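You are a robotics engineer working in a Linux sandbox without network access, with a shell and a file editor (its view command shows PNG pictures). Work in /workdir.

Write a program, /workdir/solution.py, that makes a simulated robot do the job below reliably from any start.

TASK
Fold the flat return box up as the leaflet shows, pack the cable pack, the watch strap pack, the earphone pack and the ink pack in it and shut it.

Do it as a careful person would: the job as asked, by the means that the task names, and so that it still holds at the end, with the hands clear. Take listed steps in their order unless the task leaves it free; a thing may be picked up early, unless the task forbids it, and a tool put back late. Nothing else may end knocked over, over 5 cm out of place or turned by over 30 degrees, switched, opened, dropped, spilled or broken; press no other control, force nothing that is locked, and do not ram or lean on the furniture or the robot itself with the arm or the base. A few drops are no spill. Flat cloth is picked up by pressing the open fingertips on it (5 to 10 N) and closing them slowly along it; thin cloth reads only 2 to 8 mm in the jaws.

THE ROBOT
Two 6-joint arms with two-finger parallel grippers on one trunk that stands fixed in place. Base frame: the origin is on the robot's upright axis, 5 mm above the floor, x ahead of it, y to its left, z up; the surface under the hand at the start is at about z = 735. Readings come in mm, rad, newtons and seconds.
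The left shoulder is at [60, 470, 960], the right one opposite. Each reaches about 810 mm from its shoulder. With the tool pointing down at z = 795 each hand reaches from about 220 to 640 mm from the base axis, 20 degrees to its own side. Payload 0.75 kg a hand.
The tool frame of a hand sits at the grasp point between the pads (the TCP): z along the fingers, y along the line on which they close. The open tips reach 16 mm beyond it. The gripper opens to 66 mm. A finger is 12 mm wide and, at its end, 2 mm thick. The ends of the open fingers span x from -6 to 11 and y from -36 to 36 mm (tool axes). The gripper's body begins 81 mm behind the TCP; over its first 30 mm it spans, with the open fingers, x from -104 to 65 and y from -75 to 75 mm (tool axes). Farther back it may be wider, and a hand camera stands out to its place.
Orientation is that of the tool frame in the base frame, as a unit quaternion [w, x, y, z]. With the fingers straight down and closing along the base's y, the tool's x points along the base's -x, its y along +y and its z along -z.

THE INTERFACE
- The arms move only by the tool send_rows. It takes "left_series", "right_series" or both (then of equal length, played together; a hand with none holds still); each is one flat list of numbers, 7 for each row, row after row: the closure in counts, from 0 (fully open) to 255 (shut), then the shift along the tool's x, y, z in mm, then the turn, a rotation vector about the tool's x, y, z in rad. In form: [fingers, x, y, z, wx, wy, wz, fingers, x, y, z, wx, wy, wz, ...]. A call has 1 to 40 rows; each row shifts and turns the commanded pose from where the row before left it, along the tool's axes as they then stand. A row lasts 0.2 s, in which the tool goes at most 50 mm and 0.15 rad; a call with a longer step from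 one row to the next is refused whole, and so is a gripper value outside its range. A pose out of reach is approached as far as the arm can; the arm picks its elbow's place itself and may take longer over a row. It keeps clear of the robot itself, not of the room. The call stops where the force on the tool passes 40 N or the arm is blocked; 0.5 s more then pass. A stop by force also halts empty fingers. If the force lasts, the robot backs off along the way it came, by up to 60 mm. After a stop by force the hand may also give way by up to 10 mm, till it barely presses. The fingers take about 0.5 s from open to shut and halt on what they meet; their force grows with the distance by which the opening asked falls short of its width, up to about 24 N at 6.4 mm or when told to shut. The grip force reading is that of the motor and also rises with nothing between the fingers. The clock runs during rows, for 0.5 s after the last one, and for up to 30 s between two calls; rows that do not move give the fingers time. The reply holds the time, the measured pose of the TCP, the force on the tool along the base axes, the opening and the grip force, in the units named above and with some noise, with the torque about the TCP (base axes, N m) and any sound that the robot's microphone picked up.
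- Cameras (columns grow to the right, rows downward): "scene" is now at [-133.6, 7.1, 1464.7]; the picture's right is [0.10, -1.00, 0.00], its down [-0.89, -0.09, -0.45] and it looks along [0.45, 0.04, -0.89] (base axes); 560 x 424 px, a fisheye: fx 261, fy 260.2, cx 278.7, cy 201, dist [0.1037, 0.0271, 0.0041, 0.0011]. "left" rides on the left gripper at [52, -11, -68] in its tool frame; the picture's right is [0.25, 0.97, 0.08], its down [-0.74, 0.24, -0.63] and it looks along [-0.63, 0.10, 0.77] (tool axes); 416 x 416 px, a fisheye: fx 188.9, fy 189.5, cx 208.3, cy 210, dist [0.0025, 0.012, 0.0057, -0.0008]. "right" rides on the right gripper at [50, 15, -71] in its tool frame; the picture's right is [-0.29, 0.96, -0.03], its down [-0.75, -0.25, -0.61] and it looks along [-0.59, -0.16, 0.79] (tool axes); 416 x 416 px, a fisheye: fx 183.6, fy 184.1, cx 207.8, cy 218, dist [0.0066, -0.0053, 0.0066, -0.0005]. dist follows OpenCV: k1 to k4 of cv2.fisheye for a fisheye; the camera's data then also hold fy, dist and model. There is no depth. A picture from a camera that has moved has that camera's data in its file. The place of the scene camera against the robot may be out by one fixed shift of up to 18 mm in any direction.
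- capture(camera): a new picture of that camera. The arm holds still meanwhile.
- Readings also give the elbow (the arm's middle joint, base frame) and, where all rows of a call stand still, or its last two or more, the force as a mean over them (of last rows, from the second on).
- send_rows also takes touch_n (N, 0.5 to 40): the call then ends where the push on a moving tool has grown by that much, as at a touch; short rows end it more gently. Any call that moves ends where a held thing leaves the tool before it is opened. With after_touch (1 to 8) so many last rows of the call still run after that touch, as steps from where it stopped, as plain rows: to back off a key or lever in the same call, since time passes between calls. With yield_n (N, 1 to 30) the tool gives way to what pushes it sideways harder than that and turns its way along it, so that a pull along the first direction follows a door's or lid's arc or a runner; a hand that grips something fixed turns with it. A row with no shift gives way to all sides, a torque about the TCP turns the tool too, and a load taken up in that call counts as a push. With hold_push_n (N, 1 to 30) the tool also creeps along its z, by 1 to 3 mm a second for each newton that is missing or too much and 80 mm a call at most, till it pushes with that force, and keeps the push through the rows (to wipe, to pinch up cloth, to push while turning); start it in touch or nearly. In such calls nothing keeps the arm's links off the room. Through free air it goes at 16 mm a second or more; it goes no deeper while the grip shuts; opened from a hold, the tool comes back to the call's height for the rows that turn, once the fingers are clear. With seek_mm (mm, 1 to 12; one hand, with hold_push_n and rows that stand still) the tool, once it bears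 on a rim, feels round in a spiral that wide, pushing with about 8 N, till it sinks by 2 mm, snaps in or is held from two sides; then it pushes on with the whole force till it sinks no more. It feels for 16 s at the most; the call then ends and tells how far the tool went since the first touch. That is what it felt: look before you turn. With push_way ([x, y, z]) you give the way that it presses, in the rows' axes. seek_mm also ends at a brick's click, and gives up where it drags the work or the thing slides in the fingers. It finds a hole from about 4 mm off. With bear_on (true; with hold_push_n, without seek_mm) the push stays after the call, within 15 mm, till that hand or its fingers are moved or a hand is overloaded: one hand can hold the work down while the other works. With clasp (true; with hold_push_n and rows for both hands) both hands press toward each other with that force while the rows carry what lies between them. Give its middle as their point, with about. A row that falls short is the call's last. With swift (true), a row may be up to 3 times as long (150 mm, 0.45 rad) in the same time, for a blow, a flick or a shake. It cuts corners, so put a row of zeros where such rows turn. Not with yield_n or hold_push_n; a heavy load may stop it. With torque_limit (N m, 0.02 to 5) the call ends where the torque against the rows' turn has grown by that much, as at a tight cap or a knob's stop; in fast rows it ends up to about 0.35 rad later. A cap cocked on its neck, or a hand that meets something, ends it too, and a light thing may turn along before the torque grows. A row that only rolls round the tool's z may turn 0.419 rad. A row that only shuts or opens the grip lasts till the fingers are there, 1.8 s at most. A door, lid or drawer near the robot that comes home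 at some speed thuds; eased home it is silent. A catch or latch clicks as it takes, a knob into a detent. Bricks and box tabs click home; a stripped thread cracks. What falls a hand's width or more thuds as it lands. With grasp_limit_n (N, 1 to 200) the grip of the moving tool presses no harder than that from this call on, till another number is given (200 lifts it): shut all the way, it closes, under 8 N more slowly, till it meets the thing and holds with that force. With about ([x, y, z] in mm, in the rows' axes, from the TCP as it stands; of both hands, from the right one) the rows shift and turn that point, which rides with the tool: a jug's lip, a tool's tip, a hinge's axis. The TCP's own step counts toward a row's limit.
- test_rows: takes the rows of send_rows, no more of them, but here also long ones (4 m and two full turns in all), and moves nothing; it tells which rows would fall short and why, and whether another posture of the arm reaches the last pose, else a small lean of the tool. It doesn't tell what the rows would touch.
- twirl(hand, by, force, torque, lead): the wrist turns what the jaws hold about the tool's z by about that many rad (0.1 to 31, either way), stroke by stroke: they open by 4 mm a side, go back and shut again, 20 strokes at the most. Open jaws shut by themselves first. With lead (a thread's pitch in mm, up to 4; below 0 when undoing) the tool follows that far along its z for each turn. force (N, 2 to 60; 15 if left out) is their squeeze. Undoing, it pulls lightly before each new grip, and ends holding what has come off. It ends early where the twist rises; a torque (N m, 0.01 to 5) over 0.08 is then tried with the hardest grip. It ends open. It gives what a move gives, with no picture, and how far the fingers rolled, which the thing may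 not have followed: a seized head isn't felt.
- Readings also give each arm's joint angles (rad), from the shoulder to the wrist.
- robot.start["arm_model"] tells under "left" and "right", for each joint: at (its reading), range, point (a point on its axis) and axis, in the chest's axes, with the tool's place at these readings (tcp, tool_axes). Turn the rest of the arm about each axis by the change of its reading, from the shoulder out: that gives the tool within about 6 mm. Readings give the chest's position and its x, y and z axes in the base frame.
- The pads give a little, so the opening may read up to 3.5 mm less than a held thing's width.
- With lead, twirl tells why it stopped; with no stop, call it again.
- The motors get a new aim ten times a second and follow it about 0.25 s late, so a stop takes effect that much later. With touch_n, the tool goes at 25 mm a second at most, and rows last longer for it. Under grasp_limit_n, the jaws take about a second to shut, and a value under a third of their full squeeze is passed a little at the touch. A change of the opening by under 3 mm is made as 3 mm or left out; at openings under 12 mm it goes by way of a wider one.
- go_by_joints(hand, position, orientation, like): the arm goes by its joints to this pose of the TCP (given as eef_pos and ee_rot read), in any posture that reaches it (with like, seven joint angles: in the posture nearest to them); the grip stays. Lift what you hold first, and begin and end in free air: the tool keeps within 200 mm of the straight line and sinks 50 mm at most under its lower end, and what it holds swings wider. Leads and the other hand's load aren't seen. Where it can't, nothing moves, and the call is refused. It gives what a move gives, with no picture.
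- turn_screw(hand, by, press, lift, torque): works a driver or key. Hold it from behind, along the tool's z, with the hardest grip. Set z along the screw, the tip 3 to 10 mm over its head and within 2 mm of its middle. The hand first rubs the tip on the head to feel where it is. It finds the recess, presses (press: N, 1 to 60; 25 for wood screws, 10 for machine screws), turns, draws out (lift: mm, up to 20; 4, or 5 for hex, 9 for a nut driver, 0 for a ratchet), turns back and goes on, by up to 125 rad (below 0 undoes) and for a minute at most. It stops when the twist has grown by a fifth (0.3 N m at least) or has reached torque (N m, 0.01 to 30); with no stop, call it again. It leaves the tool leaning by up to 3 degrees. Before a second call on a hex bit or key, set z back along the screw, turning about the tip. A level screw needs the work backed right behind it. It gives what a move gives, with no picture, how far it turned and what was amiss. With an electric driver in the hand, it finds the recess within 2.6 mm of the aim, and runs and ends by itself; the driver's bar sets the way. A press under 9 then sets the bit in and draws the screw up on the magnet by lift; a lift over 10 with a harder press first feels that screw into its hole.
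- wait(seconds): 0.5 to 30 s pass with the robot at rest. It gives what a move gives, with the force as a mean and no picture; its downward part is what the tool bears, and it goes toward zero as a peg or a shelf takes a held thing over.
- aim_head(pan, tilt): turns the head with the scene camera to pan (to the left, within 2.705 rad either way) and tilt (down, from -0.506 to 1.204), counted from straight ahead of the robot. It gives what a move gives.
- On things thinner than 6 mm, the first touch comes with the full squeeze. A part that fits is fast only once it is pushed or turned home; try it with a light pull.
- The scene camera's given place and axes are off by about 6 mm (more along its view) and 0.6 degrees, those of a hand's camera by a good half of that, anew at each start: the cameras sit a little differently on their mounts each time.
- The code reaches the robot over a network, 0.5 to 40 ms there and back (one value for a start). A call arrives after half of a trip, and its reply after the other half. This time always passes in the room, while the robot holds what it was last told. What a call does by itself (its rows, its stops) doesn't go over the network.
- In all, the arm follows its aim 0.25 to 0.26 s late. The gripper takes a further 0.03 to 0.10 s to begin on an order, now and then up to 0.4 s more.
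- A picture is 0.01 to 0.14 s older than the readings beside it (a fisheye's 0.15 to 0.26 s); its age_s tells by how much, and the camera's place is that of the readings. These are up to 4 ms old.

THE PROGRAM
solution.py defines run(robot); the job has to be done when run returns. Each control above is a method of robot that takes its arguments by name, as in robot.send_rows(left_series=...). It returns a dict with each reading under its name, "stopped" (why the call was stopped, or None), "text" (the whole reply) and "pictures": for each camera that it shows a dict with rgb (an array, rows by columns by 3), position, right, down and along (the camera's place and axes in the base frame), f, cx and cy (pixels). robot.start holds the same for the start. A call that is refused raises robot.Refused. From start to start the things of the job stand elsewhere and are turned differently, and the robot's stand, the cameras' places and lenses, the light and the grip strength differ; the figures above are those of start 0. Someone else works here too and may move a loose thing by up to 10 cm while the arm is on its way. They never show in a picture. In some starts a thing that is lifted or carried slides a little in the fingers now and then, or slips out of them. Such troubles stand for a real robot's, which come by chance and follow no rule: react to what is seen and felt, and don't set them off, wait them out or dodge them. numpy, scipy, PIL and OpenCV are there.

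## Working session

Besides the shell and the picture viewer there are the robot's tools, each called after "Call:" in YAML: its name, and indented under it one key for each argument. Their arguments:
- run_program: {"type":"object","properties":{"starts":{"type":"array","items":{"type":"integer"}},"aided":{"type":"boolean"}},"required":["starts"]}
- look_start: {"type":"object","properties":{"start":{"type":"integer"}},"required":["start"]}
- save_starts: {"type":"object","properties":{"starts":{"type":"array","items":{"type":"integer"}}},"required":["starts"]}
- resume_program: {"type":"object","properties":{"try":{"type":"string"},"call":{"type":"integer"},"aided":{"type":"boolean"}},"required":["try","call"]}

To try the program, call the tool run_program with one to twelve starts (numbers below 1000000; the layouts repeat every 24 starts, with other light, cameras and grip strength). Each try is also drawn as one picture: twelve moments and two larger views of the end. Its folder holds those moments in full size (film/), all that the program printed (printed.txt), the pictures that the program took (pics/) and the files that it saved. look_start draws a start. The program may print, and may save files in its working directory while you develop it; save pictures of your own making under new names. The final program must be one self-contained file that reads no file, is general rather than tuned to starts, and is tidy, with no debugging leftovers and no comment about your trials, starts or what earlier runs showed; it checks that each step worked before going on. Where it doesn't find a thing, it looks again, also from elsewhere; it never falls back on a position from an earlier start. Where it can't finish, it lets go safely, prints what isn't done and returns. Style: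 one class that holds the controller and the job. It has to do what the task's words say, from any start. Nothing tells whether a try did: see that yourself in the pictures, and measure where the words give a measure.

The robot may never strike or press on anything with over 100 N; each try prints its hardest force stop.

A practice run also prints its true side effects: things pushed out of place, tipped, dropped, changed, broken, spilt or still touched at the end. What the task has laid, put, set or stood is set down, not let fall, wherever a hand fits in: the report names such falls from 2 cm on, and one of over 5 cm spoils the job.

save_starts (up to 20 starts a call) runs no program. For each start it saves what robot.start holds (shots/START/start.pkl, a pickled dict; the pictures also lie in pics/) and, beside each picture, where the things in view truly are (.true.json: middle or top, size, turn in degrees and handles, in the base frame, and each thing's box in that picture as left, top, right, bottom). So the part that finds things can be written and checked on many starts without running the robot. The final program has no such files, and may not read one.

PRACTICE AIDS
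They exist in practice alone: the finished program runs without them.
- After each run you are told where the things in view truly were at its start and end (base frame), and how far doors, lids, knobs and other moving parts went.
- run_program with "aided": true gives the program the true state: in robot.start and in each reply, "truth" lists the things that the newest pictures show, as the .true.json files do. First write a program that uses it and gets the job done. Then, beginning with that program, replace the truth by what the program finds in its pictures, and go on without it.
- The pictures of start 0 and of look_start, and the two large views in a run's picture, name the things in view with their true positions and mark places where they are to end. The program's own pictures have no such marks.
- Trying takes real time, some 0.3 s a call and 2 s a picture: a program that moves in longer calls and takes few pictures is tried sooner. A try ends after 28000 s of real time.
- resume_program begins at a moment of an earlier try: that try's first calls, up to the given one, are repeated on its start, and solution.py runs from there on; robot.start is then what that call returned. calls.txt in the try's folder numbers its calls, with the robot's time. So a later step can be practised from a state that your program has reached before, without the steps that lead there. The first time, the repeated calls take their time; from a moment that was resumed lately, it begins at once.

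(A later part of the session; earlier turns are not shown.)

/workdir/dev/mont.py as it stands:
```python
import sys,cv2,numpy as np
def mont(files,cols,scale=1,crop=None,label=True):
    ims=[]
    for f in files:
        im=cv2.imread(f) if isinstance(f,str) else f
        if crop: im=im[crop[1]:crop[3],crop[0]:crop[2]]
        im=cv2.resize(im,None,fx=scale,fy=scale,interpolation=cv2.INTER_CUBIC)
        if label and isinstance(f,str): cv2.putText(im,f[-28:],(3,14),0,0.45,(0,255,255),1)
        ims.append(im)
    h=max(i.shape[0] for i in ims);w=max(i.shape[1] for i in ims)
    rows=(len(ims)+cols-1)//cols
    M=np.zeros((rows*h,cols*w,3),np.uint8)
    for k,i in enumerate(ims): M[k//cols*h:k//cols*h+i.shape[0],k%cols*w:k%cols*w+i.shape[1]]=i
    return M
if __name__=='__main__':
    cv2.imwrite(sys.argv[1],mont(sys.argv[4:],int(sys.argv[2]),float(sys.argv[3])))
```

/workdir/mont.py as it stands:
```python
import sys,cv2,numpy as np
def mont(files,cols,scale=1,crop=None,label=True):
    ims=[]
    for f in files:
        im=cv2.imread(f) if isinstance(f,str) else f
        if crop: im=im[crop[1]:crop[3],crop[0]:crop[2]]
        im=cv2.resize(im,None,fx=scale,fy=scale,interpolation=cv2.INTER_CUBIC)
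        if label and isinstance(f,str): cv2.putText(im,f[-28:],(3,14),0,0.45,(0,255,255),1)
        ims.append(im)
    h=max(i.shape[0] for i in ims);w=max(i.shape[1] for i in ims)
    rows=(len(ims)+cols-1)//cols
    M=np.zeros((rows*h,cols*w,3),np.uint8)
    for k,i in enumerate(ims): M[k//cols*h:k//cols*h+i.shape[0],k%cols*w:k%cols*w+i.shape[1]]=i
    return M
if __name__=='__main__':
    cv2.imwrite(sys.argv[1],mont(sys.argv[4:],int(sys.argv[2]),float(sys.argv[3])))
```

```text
truly, parts that move: flat return box left back ear turns from 90 (shut) to 0 (open) degrees: 0 at the start, -33.8 to 153.5 on the way, 89.3 at the end; flat return box back wall turns from 90 (shut) to 0 (open) degrees: -0 at the start, -1 to 90.6 on the way, 87.2 at the end; flat return box inner wall turns from 90 (shut) to 0 (open) degrees: 0 at the start, -0.2 to 128.2 on the way, 90 at the end; flat return box left side turns from 90 (shut) to 0 (open) degrees: 0 at the start, 0 to 147.9 on the way, 89.3 at the end; flat return box wall top turns from 90 (shut) to 0 (open) degrees: -0 at the start, -0 to 90.6 on the way, 90.5 at the end; flat return box left front ear turns from 90 (shut) to 0 (open) degrees: -0 at the start, -33.9 to 152.5 on the way, 89.6 at the end; flat return box left lid wing turns from 90 (shut) to 0 (open) degrees: 0 at the start, 0 to 172 on the way, 90.5 at the end; flat return box lid turns from 90 (shut) to 0 (open) degrees: 0 at the start, -2.4 to 92.9 on the way, 92.7 at the end
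The box is folded, packed and shut.

start 302: the program ran to its end; ended at 1252 s after 603 calls; force stops 0; side effects: none; picture: runs/174_start302/film.png
truly, at the start (base frame, mm): flat return box middle [364.0, -229.0, 738.0], turned -98.0 degrees; cable pack middle [422.0, 74.0, 750.0], turned -147.0 degrees; flat return box inside top [365.0, -229.0, 739.0], turned -98.0 degrees; watch strap pack middle [429.0, 170.0, 748.0], turned 34.0 degrees; earphone pack middle [325.0, 81.0, 750.0], turned 2.0 degrees; ink pack middle [356.0, 170.0, 750.0], turned -15.0 degrees; flat return box left front ear middle [286.0, -107.0, 738.0], turned to -0.0 degrees (shut 90.0, open 0.0); flat return box wall top middle [247.0, -211.0, 738.0], turned to -0.0 degrees (shut 90.0, open 0.0); flat return box front wall middle [273.0, -215.0, 738.0], turned to -0.0 degrees (shut 90.0, open 0.0); flat return box inner wall middle [222.0, -208.0, 738.0], turned to 0.0 degrees (shut 90.0, open 0.0); flat return box left side middle [380.0, -121.0, 738.0], turned to 0.0 degrees (shut 90.0, open 0.0); goods tray middle [390.0, 128.0, 742.0], turned -104.0 degrees; flat return box left back ear middle [470.0, -134.0, 738.0], turned to 0.0 degrees (shut 90.0, open 0.0); flat return box right front ear middle [254.0, -323.0, 738.0], turned to -0.0 degrees (shut 90.0, open 0.0); flat return box back wall middle [454.0, -242.0, 738.0], turned to -0.0 degrees (shut 90.0, open 0.0); flat return box right side middle [348.0, -337.0, 738.0], turned to 0.0 degrees (shut 90.0, open 0.0)
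truly, at the end (base frame, mm): flat return box middle [427.0, -297.0, 738.0], turned -123.0 degrees; cable pack middle [472.0, -288.0, 748.0], turned -31.0 degrees; flat return box inside top [429.0, -298.0, 739.0], turned -123.0 degrees; watch strap pack middle [392.0, -308.0, 747.0], turned 146.0 degrees; ink pack middle [429.0, -248.0, 749.0], turned 150.0 degrees; flat return box right lid wing middle [387.0, -368.0, 766.0], turned to 92.0 degrees (shut 90.0, open 0.0); flat return box right side middle [381.0, -370.0, 760.0], turned to 89.4 degrees (shut 90.0, open 0.0); flat return box lid middle [433.0, -301.0, 783.0], turned to 92.7 degrees (shut 90.0, open 0.0); flat return box wall top middle [372.0, -261.0, 783.0], turned to 90.1 degrees (shut 90.0, open 0.0); flat return box back wall middle [487.0, -335.0, 760.0], turned to 87.2 degrees (shut 90.0, open 0.0); goods tray middle [379.0, 130.0, 742.0], turned -104.0 degrees; flat return box lid flap middle [379.0, -266.0, 765.0], turned to 86.4 degrees (shut 90.0, open 0.0); flat return box inner wall middle [375.0, -263.0, 760.0], turned to 89.4 degrees (shut 90.0, open 0.0); flat return box front wall middle [369.0, -259.0, 760.0], turned to 89.4 degrees (shut 90.0, open 0.0); flat return box left back ear middle [516.0, -281.0, 760.0], turned to 89.3 degrees (shut 90.0, open 0.0); flat return box left lid wing middle [475.0, -230.0, 766.0], turned to 92.1 degrees (shut 90.0, open 0.0)
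truly, parts that move: flat return box left front ear turns from 90 (shut) to 0 (open) degrees: -0 at the start, -21.7 to 153.3 on the way, 89.6 at the end; flat return box wall top turns from 90 (shut) to 0 (open) degrees: -0 at the start, -2.2 to 91.5 on the way, 90.1 at the end; flat return box front wall turns from 90 (shut) to 0 (open) degrees: -0 at the start, -0.3 to 90.6 on the way, 89.4 at the end; flat return box inner wall turns from 90 (shut) to 0 (open) degrees: 0 at the start, 0 to 126.3 on the way, 89.4 at the end; flat return box left side turns from 90 (shut) to 0 (open) degrees: 0 at the start, 0 to 145.7 on the way, 89.4 at the end; flat return box left back ear turns from 90 (shut) to 0 (open) degrees: 0 at the start, -22.2 to 157.5 on the way, 89.3 at the end; flat return box right front ear turns from 90 (shut) to 0 (open) degrees: -0 at the start, -19.5 to 153 on the way, 89.6 at the end; flat return box back wall turns from 90 (shut) to 0 (open) degrees: -0 at the start, -1.3 to 90.6 on the way, 87.2 at the end
The box is folded, packed and shut.
```

```bash
cd /workdir; for d in $(ls -d runs/*_start* | sort | tail -12); do echo "== $d"; cat $d/printed.txt | cut -c1-160; done
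```

```text
== runs/174_start291
The box is folded, packed and shut.
== runs/174_start292
The box is folded, packed and shut.
== runs/174_start293
The box is folded, packed and shut.
== runs/174_start294
The box is folded, packed and shut.
== runs/174_start295
The box is folded, packed and shut.
== runs/174_start296
The box is folded, packed and shut.
== runs/174_start297
The box is folded, packed and shut.
== runs/174_start298
ink pack: a finger is blocked
The box is folded, packed and shut.
== runs/174_start299
The box is folded, packed and shut.
== runs/174_start300
The box is folded, packed and shut.
== runs/174_start301
The box is folded, packed and shut.
== runs/174_start302
The box is folded, packed and shut.
```

```bash
cd /workdir && ls runs/174_start291/film; cat > t46.py <<'E'
import sys,cv2,glob,json,numpy as np
from mont import mont
A,B=[],[]
for d in sorted(glob.glob(f'runs/{sys.argv[1]}_start*')):
    fs=sorted(glob.glob(d+'/pics/*_right.png')); ns=[int(f.split('/')[-1][:3]) for f in fs]
    alln=sorted(int(f.split('/')[-1][:3]) for f in glob.glob(d+'/pics/*.png'))
    gaps=[a for a,b in zip(alln,alln[1:]) if b-a>=20 and a in ns]
    for L,f in((A,fs[ns.index(gaps[-1])]),(B,fs[-1])):
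        im=cv2.resize(cv2.imread(f)[30:330,58:358],(380,380),interpolation=cv2.INTER_CUBIC)
        cv2.putText(im,d[-3:]+' '+f.split('/')[-1][:3],(3,14),0,.5,(0,255,255),1); L.append(im)
cv2.imwrite('v/a.png',mont(A,4)); cv2.imwrite('v/b.png',mont(B,4))
E
python3 t46.py 174
```

```text
00_0s.png
01_51s.png
02_80s.png
03_132s.png
04_222s.png
05_346s.png
06_492s.png
07_625s.png
08_780s.png
09_933s.png
10_1068s.png
11_1201s.png
```

View /workdir/v/a.png

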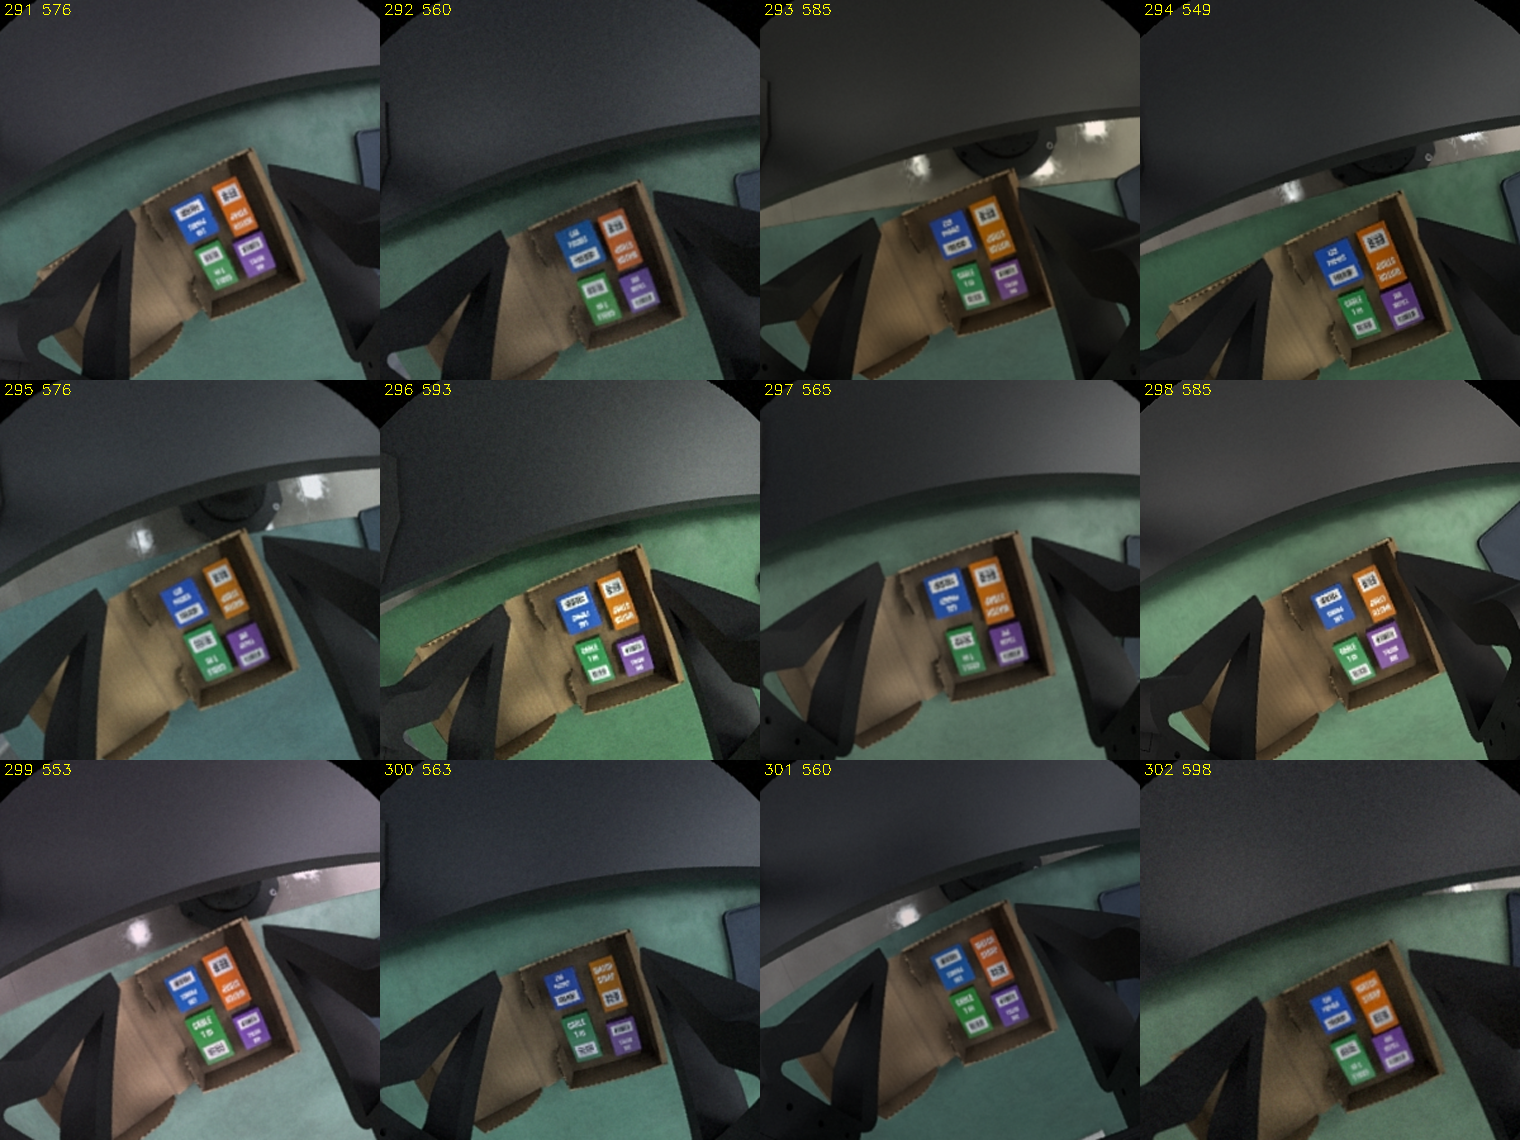

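View /workdir/v/b.png

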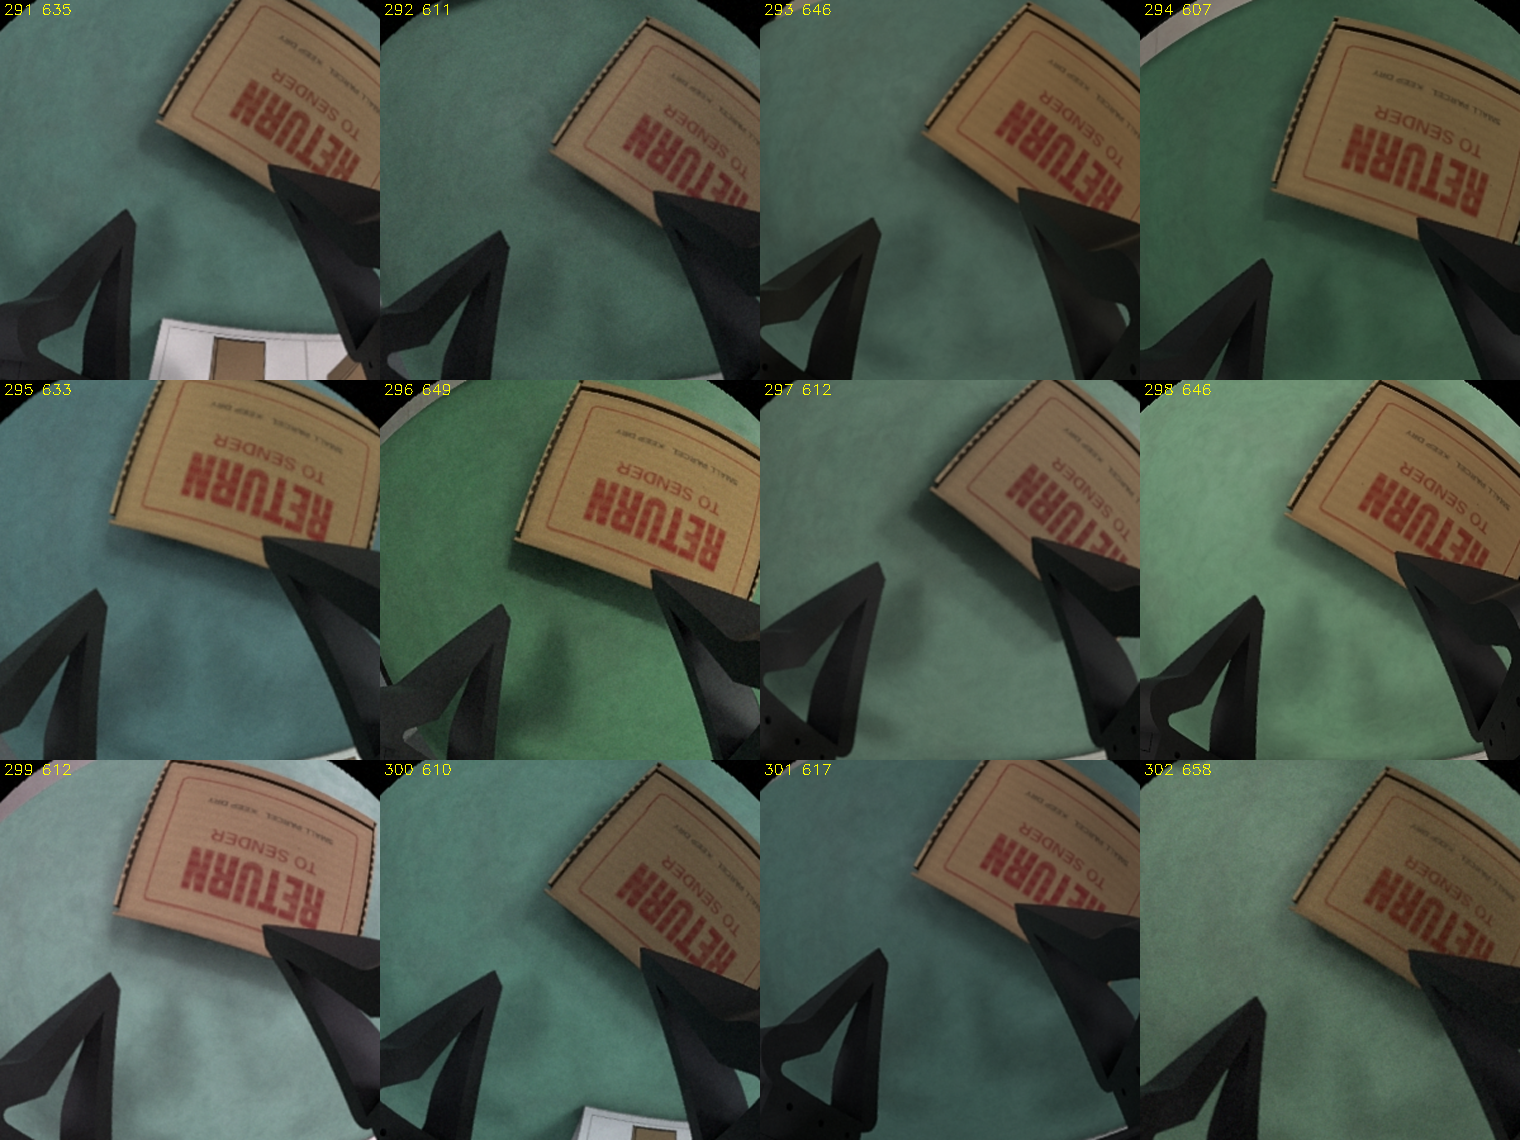

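View /workdir/runs/174_start298/film.png

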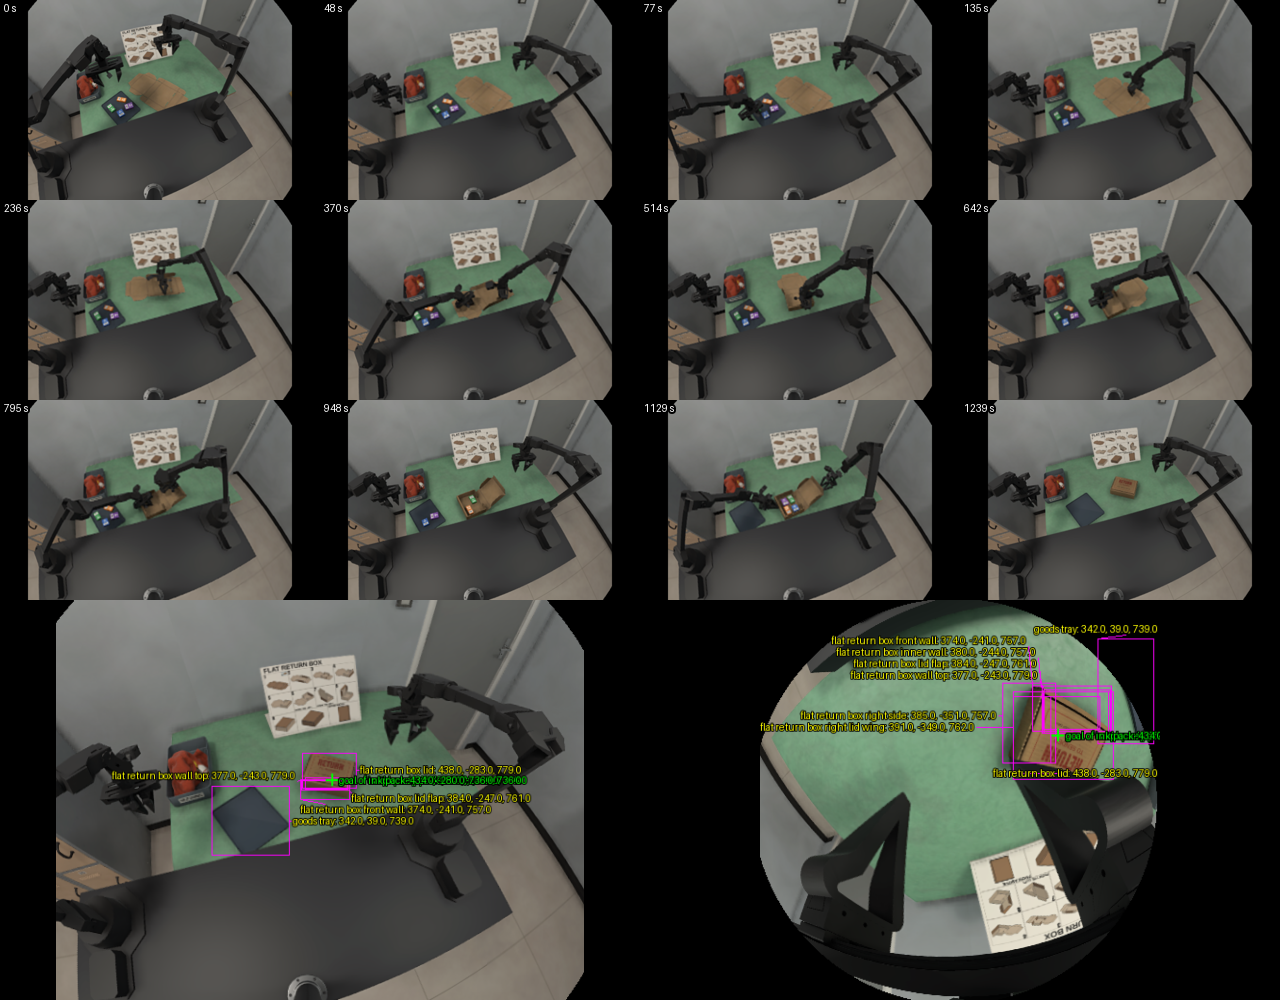

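```bash
cd /workdir && md5sum solution.py && cp solution.py good_174.py
```

```text
f5dc37b7b70bd8970433d6206e4106f7  solution.py
```

Call:
run_program:
  starts: [303,304,305,306,307,308,309,310,311,312,313,314]

```text
start 303: the program ran to its end; ended at 1233 s after 595 calls; force stops 0; side effects: none; picture: runs/175_start303/film.png
truly, at the start (base frame, mm): flat return box middle [514.0, -287.0, 733.0], turned 164.0 degrees; cable pack middle [388.0, 28.0, 744.0], turned -94.0 degrees; flat return box inside top [514.0, -289.0, 734.0], turned 164.0 degrees; watch strap pack middle [411.0, -47.0, 744.0], turned 36.0 degrees; earphone pack middle [528.0, -51.0, 744.0], turned -101.0 degrees; ink pack middle [496.0, 40.0, 745.0], turned -151.0 degrees; flat return box right side middle [409.0, -256.0, 733.0], turned to 0.0 degrees (shut 90.0, open 0.0); goods tray middle [468.0, -9.0, 737.0], turned 96.0 degrees; flat return box right back ear middle [384.0, -343.0, 733.0], turned to 0.0 degrees (shut 90.0, open 0.0); flat return box right front ear middle [436.0, -166.0, 733.0], turned to -0.0 degrees (shut 90.0, open 0.0); flat return box back wall middle [488.0, -375.0, 733.0], turned to -0.0 degrees (shut 90.0, open 0.0); flat return box front wall middle [540.0, -199.0, 733.0], turned to -0.0 degrees (shut 90.0, open 0.0); flat return box right lid wing middle [368.0, -433.0, 733.0], turned to 0.0 degrees (shut 90.0, open 0.0); flat return box wall top middle [547.0, -174.0, 733.0], turned to -0.0 degrees (shut 90.0, open 0.0); flat return box inner wall middle [555.0, -150.0, 733.0], turned to 0.0 degrees (shut 90.0, open 0.0); flat return box lid middle [463.0, -458.0, 733.0], turned to 0.0 degrees (shut 90.0, open 0.0)
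truly, at the end (base frame, mm): flat return box inside top [431.0, -344.0, 734.0], turned -122.0 degrees; ink pack middle [431.0, -291.0, 744.0], turned -30.0 degrees; flat return box right lid wing middle [389.0, -414.0, 761.0], turned to 92.4 degrees (shut 90.0, open 0.0); flat return box right side middle [383.0, -417.0, 755.0], turned to 89.8 degrees (shut 90.0, open 0.0); flat return box lid middle [435.0, -347.0, 778.0], turned to 92.9 degrees (shut 90.0, open 0.0); flat return box wall top middle [373.0, -308.0, 778.0], turned to 92.6 degrees (shut 90.0, open 0.0); flat return box lid flap middle [380.0, -312.0, 759.0], turned to 86.5 degrees (shut 90.0, open 0.0); flat return box inner wall middle [377.0, -310.0, 755.0], turned to 86.6 degrees (shut 90.0, open 0.0); flat return box front wall middle [371.0, -306.0, 755.0], turned to 89.4 degrees (shut 90.0, open 0.0); flat return box left side middle [476.0, -270.0, 755.0], turned to 89.6 degrees (shut 90.0, open 0.0); goods tray middle [466.0, -14.0, 737.0], turned 97.0 degrees
truly, parts that move: flat return box right side turns from 90 (shut) to 0 (open) degrees: 0 at the start, 0 to 149.6 on the way, 89.8 at the end; flat return box right back ear turns from 90 (shut) to 0 (open) degrees: 0 at the start, -40.9 to 152.8 on the way, 89.4 at the end; flat return box right front ear turns from 90 (shut) to 0 (open) degrees: -0 at the start, -40.9 to 153.5 on the way, 89.6 at the end; flat return box back wall turns from 90 (shut) to 0 (open) degrees: -0 at the start, -1.1 to 90.6 on the way, 87.2 at the end; flat return box front wall turns from 90 (shut) to 0 (open) degrees: -0 at the start, -0.1 to 90.7 on the way, 89.4 at the end; flat return box right lid wing turns from 90 (shut) to 0 (open) degrees: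 0 at the start, 0 to 172 on the way, 92.4 at the end; flat return box wall top turns from 90 (shut) to 0 (open) degrees: -0 at the start, -0 to 93.8 on the way, 92.6 at the end; flat return box inner wall turns from 90 (shut) to 0 (open) degrees: 0 at the start, -0.1 to 132 on the way, 86.6 at the end
The box is folded, packed and shut.

start 304: the program ran to its end; ended at 1169 s after 554 calls; force stops 0; side effects: none; picture: runs/175_start304/film.png
truly, at the start (base frame, mm): flat return box middle [325.0, -155.0, 741.0], turned -66.0 degrees; cable pack middle [446.0, 211.0, 752.0], turned 65.0 degrees; flat return box inside top [327.0, -154.0, 743.0], turned -66.0 degrees; watch strap pack middle [439.0, 134.0, 753.0], turned 157.0 degrees; earphone pack middle [327.0, 240.0, 753.0], turned -124.0 degrees; ink pack middle [314.0, 148.0, 753.0], turned -179.0 degrees; goods tray middle [378.0, 179.0, 746.0], turned -94.0 degrees; flat return box back wall middle [409.0, -118.0, 741.0], turned to -0.0 degrees (shut 90.0, open 0.0); flat return box left side middle [281.0, -55.0, 741.0], turned to 0.0 degrees (shut 90.0, open 0.0); flat return box left back ear middle [365.0, -18.0, 741.0], turned to 0.0 degrees (shut 90.0, open 0.0); flat return box front wall middle [241.0, -191.0, 741.0], turned to -0.0 degrees (shut 90.0, open 0.0); flat return box left front ear middle [195.0, -92.0, 741.0], turned to -0.0 degrees (shut 90.0, open 0.0); flat return box right side middle [369.0, -255.0, 741.0], turned to 0.0 degrees (shut 90.0, open 0.0); flat return box wall top middle [217.0, -202.0, 741.0], turned to -0.0 degrees (shut 90.0, open 0.0); flat return box lid middle [489.0, -83.0, 741.0], turned to -0.0 degrees (shut 90.0, open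 0.0); flat return box left lid wing middle [452.0, 8.0, 741.0], turned to 0.0 degrees (shut 90.0, open 0.0)
truly, at the end (base frame, mm): cable pack middle [470.0, -291.0, 751.0], turned 147.0 degrees; flat return box inside top [429.0, -307.0, 743.0], turned -123.0 degrees; earphone pack middle [427.0, -358.0, 752.0], turned -33.0 degrees; ink pack middle [428.0, -258.0, 752.0], turned -32.0 degrees; flat return box right lid wing middle [387.0, -377.0, 769.0], turned to 92.3 degrees (shut 90.0, open 0.0); flat return box right side middle [381.0, -379.0, 764.0], turned to 89.8 degrees (shut 90.0, open 0.0); flat return box right back ear middle [450.0, -393.0, 764.0], turned to 89.4 degrees (shut 90.0, open 0.0); goods tray middle [378.0, 179.0, 746.0], turned -94.0 degrees; flat return box lid middle [433.0, -310.0, 786.0], turned to 93.4 degrees (shut 90.0, open 0.0); flat return box wall top middle [372.0, -271.0, 787.0], turned to 88.6 degrees (shut 90.0, open 0.0); flat return box back wall middle [486.0, -344.0, 764.0], turned to 87.2 degrees (shut 90.0, open 0.0); flat return box lid flap middle [378.0, -275.0, 767.0], turned to 84.7 degrees (shut 90.0, open 0.0); flat return box inner wall middle [375.0, -272.0, 764.0], turned to 91.9 degrees (shut 90.0, open 0.0); flat return box front wall middle [369.0, -269.0, 764.0], turned to 89.4 degrees (shut 90.0, open 0.0); flat return box left back ear middle [516.0, -290.0, 764.0], turned to 89.3 degrees (shut 90.0, open 0.0); flat return box left lid wing middle [475.0, -240.0, 769.0], turned to 92.3 degrees (shut 90.0, open 0.0)
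truly, parts that move: flat return box back wall turns from 90 (shut) to 0 (open) degrees: -0 at the start, -1.1 to 90.6 on the way, 87.2 at the end; flat return box left side turns from 90 (shut) to 0 (open) degrees: 0 at the start, 0 to 145.5 on the way, 89.4 at the end; flat return box left back ear turns from 90 (shut) to 0 (open) degrees: 0 at the start, -26.3 to 153.9 on the way, 89.3 at the end; flat return box front wall turns from 90 (shut) to 0 (open) degrees: -0 at the start, -0.1 to 90.6 on the way, 89.4 at the end; flat return box left front ear turns from 90 (shut) to 0 (open) degrees: -0 at the start, -26.3 to 152 on the way, 89.6 at the end; flat return box right side turns from 90 (shut) to 0 (open) degrees: 0 at the start, 0 to 146.4 on the way, 89.8 at the end; flat return box wall top turns from 90 (shut) to 0 (open) degrees: -0 at the start, -0 to 88.7 on the way, 88.6 at the end; flat return box lid turns from 90 (shut) to 0 (open) degrees: -0 at the start, -2.4 to 93.7 on the way, 93.4 at the end
The box is folded, packed and shut.

start 305: the program ran to its end; ended at 1213 s after 562 calls; force stops 0; side effects: none; picture: runs/175_start305/film.png
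truly, at the start (base frame, mm): flat return box middle [422.0, -370.0, 739.0], turned -152.0 degrees; cable pack middle [475.0, 38.0, 750.0], turned -2.0 degrees; flat return box inside top [423.0, -371.0, 740.0], turned -152.0 degrees; watch strap pack middle [485.0, -63.0, 750.0], turned -125.0 degrees; earphone pack middle [393.0, 16.0, 750.0], turned 73.0 degrees; ink pack middle [394.0, -73.0, 751.0], turned 9.0 degrees; flat return box front wall middle [379.0, -289.0, 739.0], turned to -0.0 degrees (shut 90.0, open 0.0); flat return box wall top middle [366.0, -266.0, 739.0], turned to -0.0 degrees (shut 90.0, open 0.0); flat return box inner wall middle [354.0, -244.0, 739.0], turned to 0.0 degrees (shut 90.0, open 0.0); goods tray middle [437.0, -23.0, 743.0], turned -86.0 degrees; flat return box left front ear middle [473.0, -235.0, 739.0], turned to -0.0 degrees (shut 90.0, open 0.0); flat return box right front ear middle [282.0, -339.0, 739.0], turned to -0.0 degrees (shut 90.0, open 0.0); flat return box left side middle [518.0, -318.0, 739.0], turned to 0.0 degrees (shut 90.0, open 0.0); flat return box right side middle [326.0, -422.0, 739.0], turned to 0.0 degrees (shut 90.0, open 0.0); flat return box back wall middle [466.0, -450.0, 739.0], turned to -0.0 degrees (shut 90.0, open 0.0); flat return box left back ear middle [562.0, -398.0, 739.0], turned to 0.0 degrees (shut 90.0, open 0.0)
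truly, at the end (base frame, mm): flat return box middle [439.0, -295.0, 739.0], turned -122.0 degrees; cable pack middle [484.0, -281.0, 749.0], turned 150.0 degrees; flat return box inside top [440.0, -296.0, 740.0], turned -122.0 degrees; earphone pack middle [436.0, -347.0, 749.0], turned 144.0 degrees; ink pack middle [438.0, -238.0, 750.0], turned 150.0 degrees; flat return box right lid wing middle [399.0, -366.0, 767.0], turned to 92.6 degrees (shut 90.0, open 0.0); flat return box right side middle [392.0, -368.0, 761.0], turned to 89.2 degrees (shut 90.0, open 0.0); flat return box right back ear middle [462.0, -382.0, 761.0], turned to 89.3 degrees (shut 90.0, open 0.0); flat return box lid middle [445.0, -299.0, 784.0], turned to 92.2 degrees (shut 90.0, open 0.0); flat return box wall top middle [383.0, -259.0, 784.0], turned to 89.5 degrees (shut 90.0, open 0.0); flat return box lid flap middle [390.0, -264.0, 767.0], turned to 85.9 degrees (shut 90.0, open 0.0); flat return box back wall middle [498.0, -332.0, 761.0], turned to 87.1 degrees (shut 90.0, open 0.0); flat return box inner wall middle [386.0, -261.0, 761.0], turned to 90.9 degrees (shut 90.0, open 0.0); flat return box front wall middle [380.0, -258.0, 761.0], turned to 89.4 degrees (shut 90.0, open 0.0); flat return box left back ear middle [527.0, -278.0, 761.0], turned to 89.3 degrees (shut 90.0, open 0.0); flat return box left lid wing middle [486.0, -228.0, 767.0], turned to 92.2 degrees (shut 90.0, open 0.0)
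truly, parts that move: flat return box front wall turns from 90 (shut) to 0 (open) degrees: -0 at the start, -0.2 to 90.7 on the way, 89.4 at the end; flat return box wall top turns from 90 (shut) to 0 (open) degrees: -0 at the start, -2.9 to 89.7 on the way, 89.5 at the end; flat return box inner wall turns from 90 (shut) to 0 (open) degrees: 0 at the start, -0.1 to 126.8 on the way, 90.9 at the end; flat return box left front ear turns from 90 (shut) to 0 (open) degrees: -0 at the start, -25 to 152.1 on the way, 89.6 at the end; flat return box right front ear turns from 90 (shut) to 0 (open) degrees: -0 at the start, -34 to 153 on the way, 89.6 at the end; flat return box left side turns from 90 (shut) to 0 (open) degrees: 0 at the start, 0 to 145 on the way, 89.2 at the end; flat return box right side turns from 90 (shut) to 0 (open) degrees: 0 at the start, 0 to 147.9 on the way, 89.2 at the end; flat return box back wall turns from 90 (shut) to 0 (open) degrees: -0 at the start, -0.7 to 90.6 on the way, 87.1 at the end
watch strap pack: it slipped from the fingers
The box is folded, packed and shut.

start 306: the program ran to its end; ended at 1203 s after 573 calls; force stops 0; side effects: none; picture: runs/175_start306/film.png
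truly, at the start (base frame, mm): flat return box middle [415.0, -359.0, 740.0], turned -138.0 degrees; cable pack middle [310.0, 56.0, 751.0], turned 139.0 degrees; flat return box inside top [417.0, -360.0, 741.0], turned -138.0 degrees; watch strap pack middle [291.0, -25.0, 751.0], turned -150.0 degrees; earphone pack middle [404.0, -61.0, 751.0], turned 86.0 degrees; ink pack middle [414.0, 27.0, 752.0], turned 113.0 degrees; goods tray middle [357.0, 3.0, 744.0], turned 77.0 degrees; flat return box front wall middle [354.0, -290.0, 740.0], turned to -0.0 degrees (shut 90.0, open 0.0); flat return box wall top middle [337.0, -271.0, 740.0], turned to -0.0 degrees (shut 90.0, open 0.0); flat return box inner wall middle [320.0, -252.0, 740.0], turned to 0.0 degrees (shut 90.0, open 0.0); flat return box right front ear middle [271.0, -361.0, 740.0], turned to -0.0 degrees (shut 90.0, open 0.0); flat return box right side middle [334.0, -432.0, 740.0], turned to 0.0 degrees (shut 90.0, open 0.0); flat return box left front ear middle [434.0, -216.0, 740.0], turned to -0.0 degrees (shut 90.0, open 0.0); flat return box left side middle [497.0, -286.0, 740.0], turned to 0.0 degrees (shut 90.0, open 0.0); flat return box back wall middle [476.0, -428.0, 740.0], turned to -0.0 degrees (shut 90.0, open 0.0); flat return box right back ear middle [395.0, -500.0, 740.0], turned to 0.0 degrees (shut 90.0, open 0.0)
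truly, at the end (base frame, mm): flat return box inside top [432.0, -302.0, 741.0], turned -123.0 degrees; ink pack middle [435.0, -252.0, 751.0], turned 149.0 degrees; flat return box right lid wing middle [390.0, -372.0, 768.0], turned to 92.4 degrees (shut 90.0, open 0.0); flat return box right side middle [383.0, -374.0, 762.0], turned to 89.2 degrees (shut 90.0, open 0.0); flat return box lid middle [437.0, -305.0, 785.0], turned to 92.4 degrees (shut 90.0, open 0.0); flat return box wall top middle [375.0, -266.0, 785.0], turned to 88.8 degrees (shut 90.0, open 0.0); flat return box lid flap middle [382.0, -270.0, 767.0], turned to 85.6 degrees (shut 90.0, open 0.0); flat return box inner wall middle [378.0, -267.0, 763.0], turned to 91.8 degrees (shut 90.0, open 0.0); flat return box front wall middle [372.0, -264.0, 762.0], turned to 89.4 degrees (shut 90.0, open 0.0); flat return box left side middle [478.0, -229.0, 762.0], turned to 89.2 degrees (shut 90.0, open 0.0); goods tray middle [359.0, 9.0, 744.0], turned 77.0 degrees; red t-shirt middle [670.0, 171.0, 775.0], its own corners (two of the hem, then the upper outer ends) [[603.0, 183.0, 744.0], [663.0, 171.0, 744.0], [697.0, 79.0, 749.0], [619.0, 238.0, 743.0]], the middle of its top edge [770.0, 138.0, 744.0], 18% lying open; returns basket middle [678.0, 161.0, 773.0], turned -95.0 degrees
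truly, parts that move: flat return box front wall turns from 90 (shut) to 0 (open) degrees: -0 at the start, -0.1 to 90.7 on the way, 89.4 at the end; flat return box wall top turns from 90 (shut) to 0 (open) degrees: -0 at the start, -0 to 88.9 on the way, 88.8 at the end; flat return box inner wall turns from 90 (shut) to 0 (open) degrees: 0 at the start, -0.2 to 127.5 on the way, 91.8 at the end; flat return box right front ear turns from 90 (shut) to 0 (open) degrees: -0 at the start, -27.9 to 153.4 on the way, 89.6 at the end; flat return box right side turns from 90 (shut) to 0 (open) degrees: 0 at the start, 0 to 146.2 on the way, 89.2 at the end; flat return box left front ear turns from 90 (shut) to 0 (open) degrees: -0 at the start, -27.9 to 152.3 on the way, 89.6 at the end; flat return box left side turns from 90 (shut) to 0 (open) degrees: 0 at the start, 0 to 146.5 on the way, 89.2 at the end; flat return box back wall turns from 90 (shut) to 0 (open) degrees: -0 at the start, -0.8 to 90.6 on the way, 87.1 at the end
The box is folded, packed and shut.

start 307: the program ran to its end; ended at 1176 s after 546 calls; force stops 0; side effects: none; picture: runs/175_start307/film.png
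truly, at the start (base frame, mm): flat return box middle [441.0, -174.0, 747.0], turned -164.0 degrees; cable pack middle [355.0, 133.0, 759.0], turned -89.0 degrees; flat return box inside top [442.0, -176.0, 749.0], turned -164.0 degrees; watch strap pack middle [432.0, 147.0, 759.0], turned -19.0 degrees; earphone pack middle [451.0, 266.0, 760.0], turned 45.0 degrees; ink pack middle [371.0, 285.0, 760.0], turned 154.0 degrees; goods tray middle [403.0, 197.0, 752.0], turned 167.0 degrees; flat return box right front ear middle [310.0, -114.0, 747.0], turned to -0.0 degrees (shut 90.0, open 0.0); flat return box inner wall middle [401.0, -37.0, 747.0], turned to 0.0 degrees (shut 90.0, open 0.0); flat return box wall top middle [408.0, -61.0, 747.0], turned to -0.0 degrees (shut 90.0, open 0.0); flat return box front wall middle [416.0, -86.0, 747.0], turned to -0.0 degrees (shut 90.0, open 0.0); flat return box right side middle [336.0, -205.0, 747.0], turned to 0.0 degrees (shut 90.0, open 0.0); flat return box right back ear middle [362.0, -292.0, 747.0], turned to 0.0 degrees (shut 90.0, open 0.0); flat return box left front ear middle [520.0, -53.0, 747.0], turned to -0.0 degrees (shut 90.0, open 0.0); flat return box back wall middle [467.0, -262.0, 747.0], turned to -0.0 degrees (shut 90.0, open 0.0); flat return box left side middle [546.0, -144.0, 747.0], turned to 0.0 degrees (shut 90.0, open 0.0)
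truly, at the end (base frame, mm): flat return box inside top [428.0, -297.0, 749.0], turned -123.0 degrees; ink pack middle [427.0, -245.0, 758.0], turned -31.0 degrees; flat return box right lid wing middle [385.0, -367.0, 776.0], turned to 91.8 degrees (shut 90.0, open 0.0); flat return box right side middle [379.0, -369.0, 770.0], turned to 89.2 degrees (shut 90.0, open 0.0); flat return box right back ear middle [448.0, -384.0, 770.0], turned to 89.3 degrees (shut 90.0, open 0.0); goods tray middle [403.0, 197.0, 752.0], turned 167.0 degrees; flat return box lid middle [432.0, -300.0, 793.0], turned to 92.5 degrees (shut 90.0, open 0.0); flat return box wall top middle [371.0, -260.0, 793.0], turned to 88.2 degrees (shut 90.0, open 0.0); flat return box back wall middle [485.0, -335.0, 770.0], turned to 87.2 degrees (shut 90.0, open 0.0); flat return box lid flap middle [378.0, -265.0, 775.0], turned to 86.9 degrees (shut 90.0, open 0.0); flat return box inner wall middle [375.0, -262.0, 771.0], turned to 90.9 degrees (shut 90.0, open 0.0); flat return box front wall middle [369.0, -258.0, 770.0], turned to 89.3 degrees (shut 90.0, open 0.0); flat return box left back ear middle [515.0, -282.0, 770.0], turned to 89.3 degrees (shut 90.0, open 0.0); flat return box left lid wing middle [475.0, -231.0, 776.0], turned to 92.5 degrees (shut 90.0, open 0.0); flat return box left side middle [474.0, -224.0, 770.0], turned to 89.3 degrees (shut 90.0, open 0.0)
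truly, parts that move: flat return box right front ear turns from 90 (shut) to 0 (open) degrees: -0 at the start, -33.3 to 153.9 on the way, 89.6 at the end; flat return box inner wall turns from 90 (shut) to 0 (open) degrees: 0 at the start, -0.1 to 126.1 on the way, 90.9 at the end; flat return box wall top turns from 90 (shut) to 0 (open) degrees: -0 at the start, -0 to 89.7 on the way, 88.2 at the end; flat return box front wall turns from 90 (shut) to 0 (open) degrees: -0 at the start, -0.1 to 90.7 on the way, 89.3 at the end; flat return box right side turns from 90 (shut) to 0 (open) degrees: 0 at the start, 0 to 147.8 on the way, 89.2 at the end; flat return box right back ear turns from 90 (shut) to 0 (open) degrees: 0 at the start, -33.3 to 152.5 on the way, 89.3 at the end; flat return box left front ear turns from 90 (shut) to 0 (open) degrees: -0 at the start, -30.8 to 152.7 on the way, 89.6 at the end; flat return box back wall turns from 90 (shut) to 0 (open) degrees: -0 at the start, -0.8 to 90.6 on the way, 87.2 at the end
The box is folded, packed and shut.

start 308: the program ran to its end; ended at 1200 s after 567 calls; force stops 0; side effects: none; picture: runs/175_start308/film.png
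truly, at the start (base frame, mm): flat return box middle [358.0, -400.0, 732.0], turned -163.0 degrees; cable pack middle [387.0, 53.0, 743.0], turned -94.0 degrees; flat return box inside top [359.0, -402.0, 734.0], turned -163.0 degrees; watch strap pack middle [454.0, 55.0, 743.0], turned 179.0 degrees; earphone pack middle [350.0, -51.0, 744.0], turned 62.0 degrees; ink pack middle [420.0, -100.0, 743.0], turned 18.0 degrees; flat return box right front ear middle [227.0, -342.0, 732.0], turned to -0.0 degrees (shut 90.0, open 0.0); flat return box front wall middle [332.0, -312.0, 732.0], turned to -0.0 degrees (shut 90.0, open 0.0); flat return box wall top middle [324.0, -288.0, 732.0], turned to -0.0 degrees (shut 90.0, open 0.0); flat return box right side middle [254.0, -432.0, 732.0], turned to 0.0 degrees (shut 90.0, open 0.0); flat return box inner wall middle [317.0, -263.0, 732.0], turned to 0.0 degrees (shut 90.0, open 0.0); goods tray middle [396.0, -20.0, 737.0], turned -14.0 degrees; flat return box left front ear middle [435.0, -278.0, 732.0], turned to -0.0 degrees (shut 90.0, open 0.0); flat return box right back ear middle [281.0, -519.0, 732.0], turned to 0.0 degrees (shut 90.0, open 0.0); flat return box back wall middle [385.0, -488.0, 732.0], turned to -0.0 degrees (shut 90.0, open 0.0); flat return box left side middle [463.0, -369.0, 732.0], turned to 0.0 degrees (shut 90.0, open 0.0)
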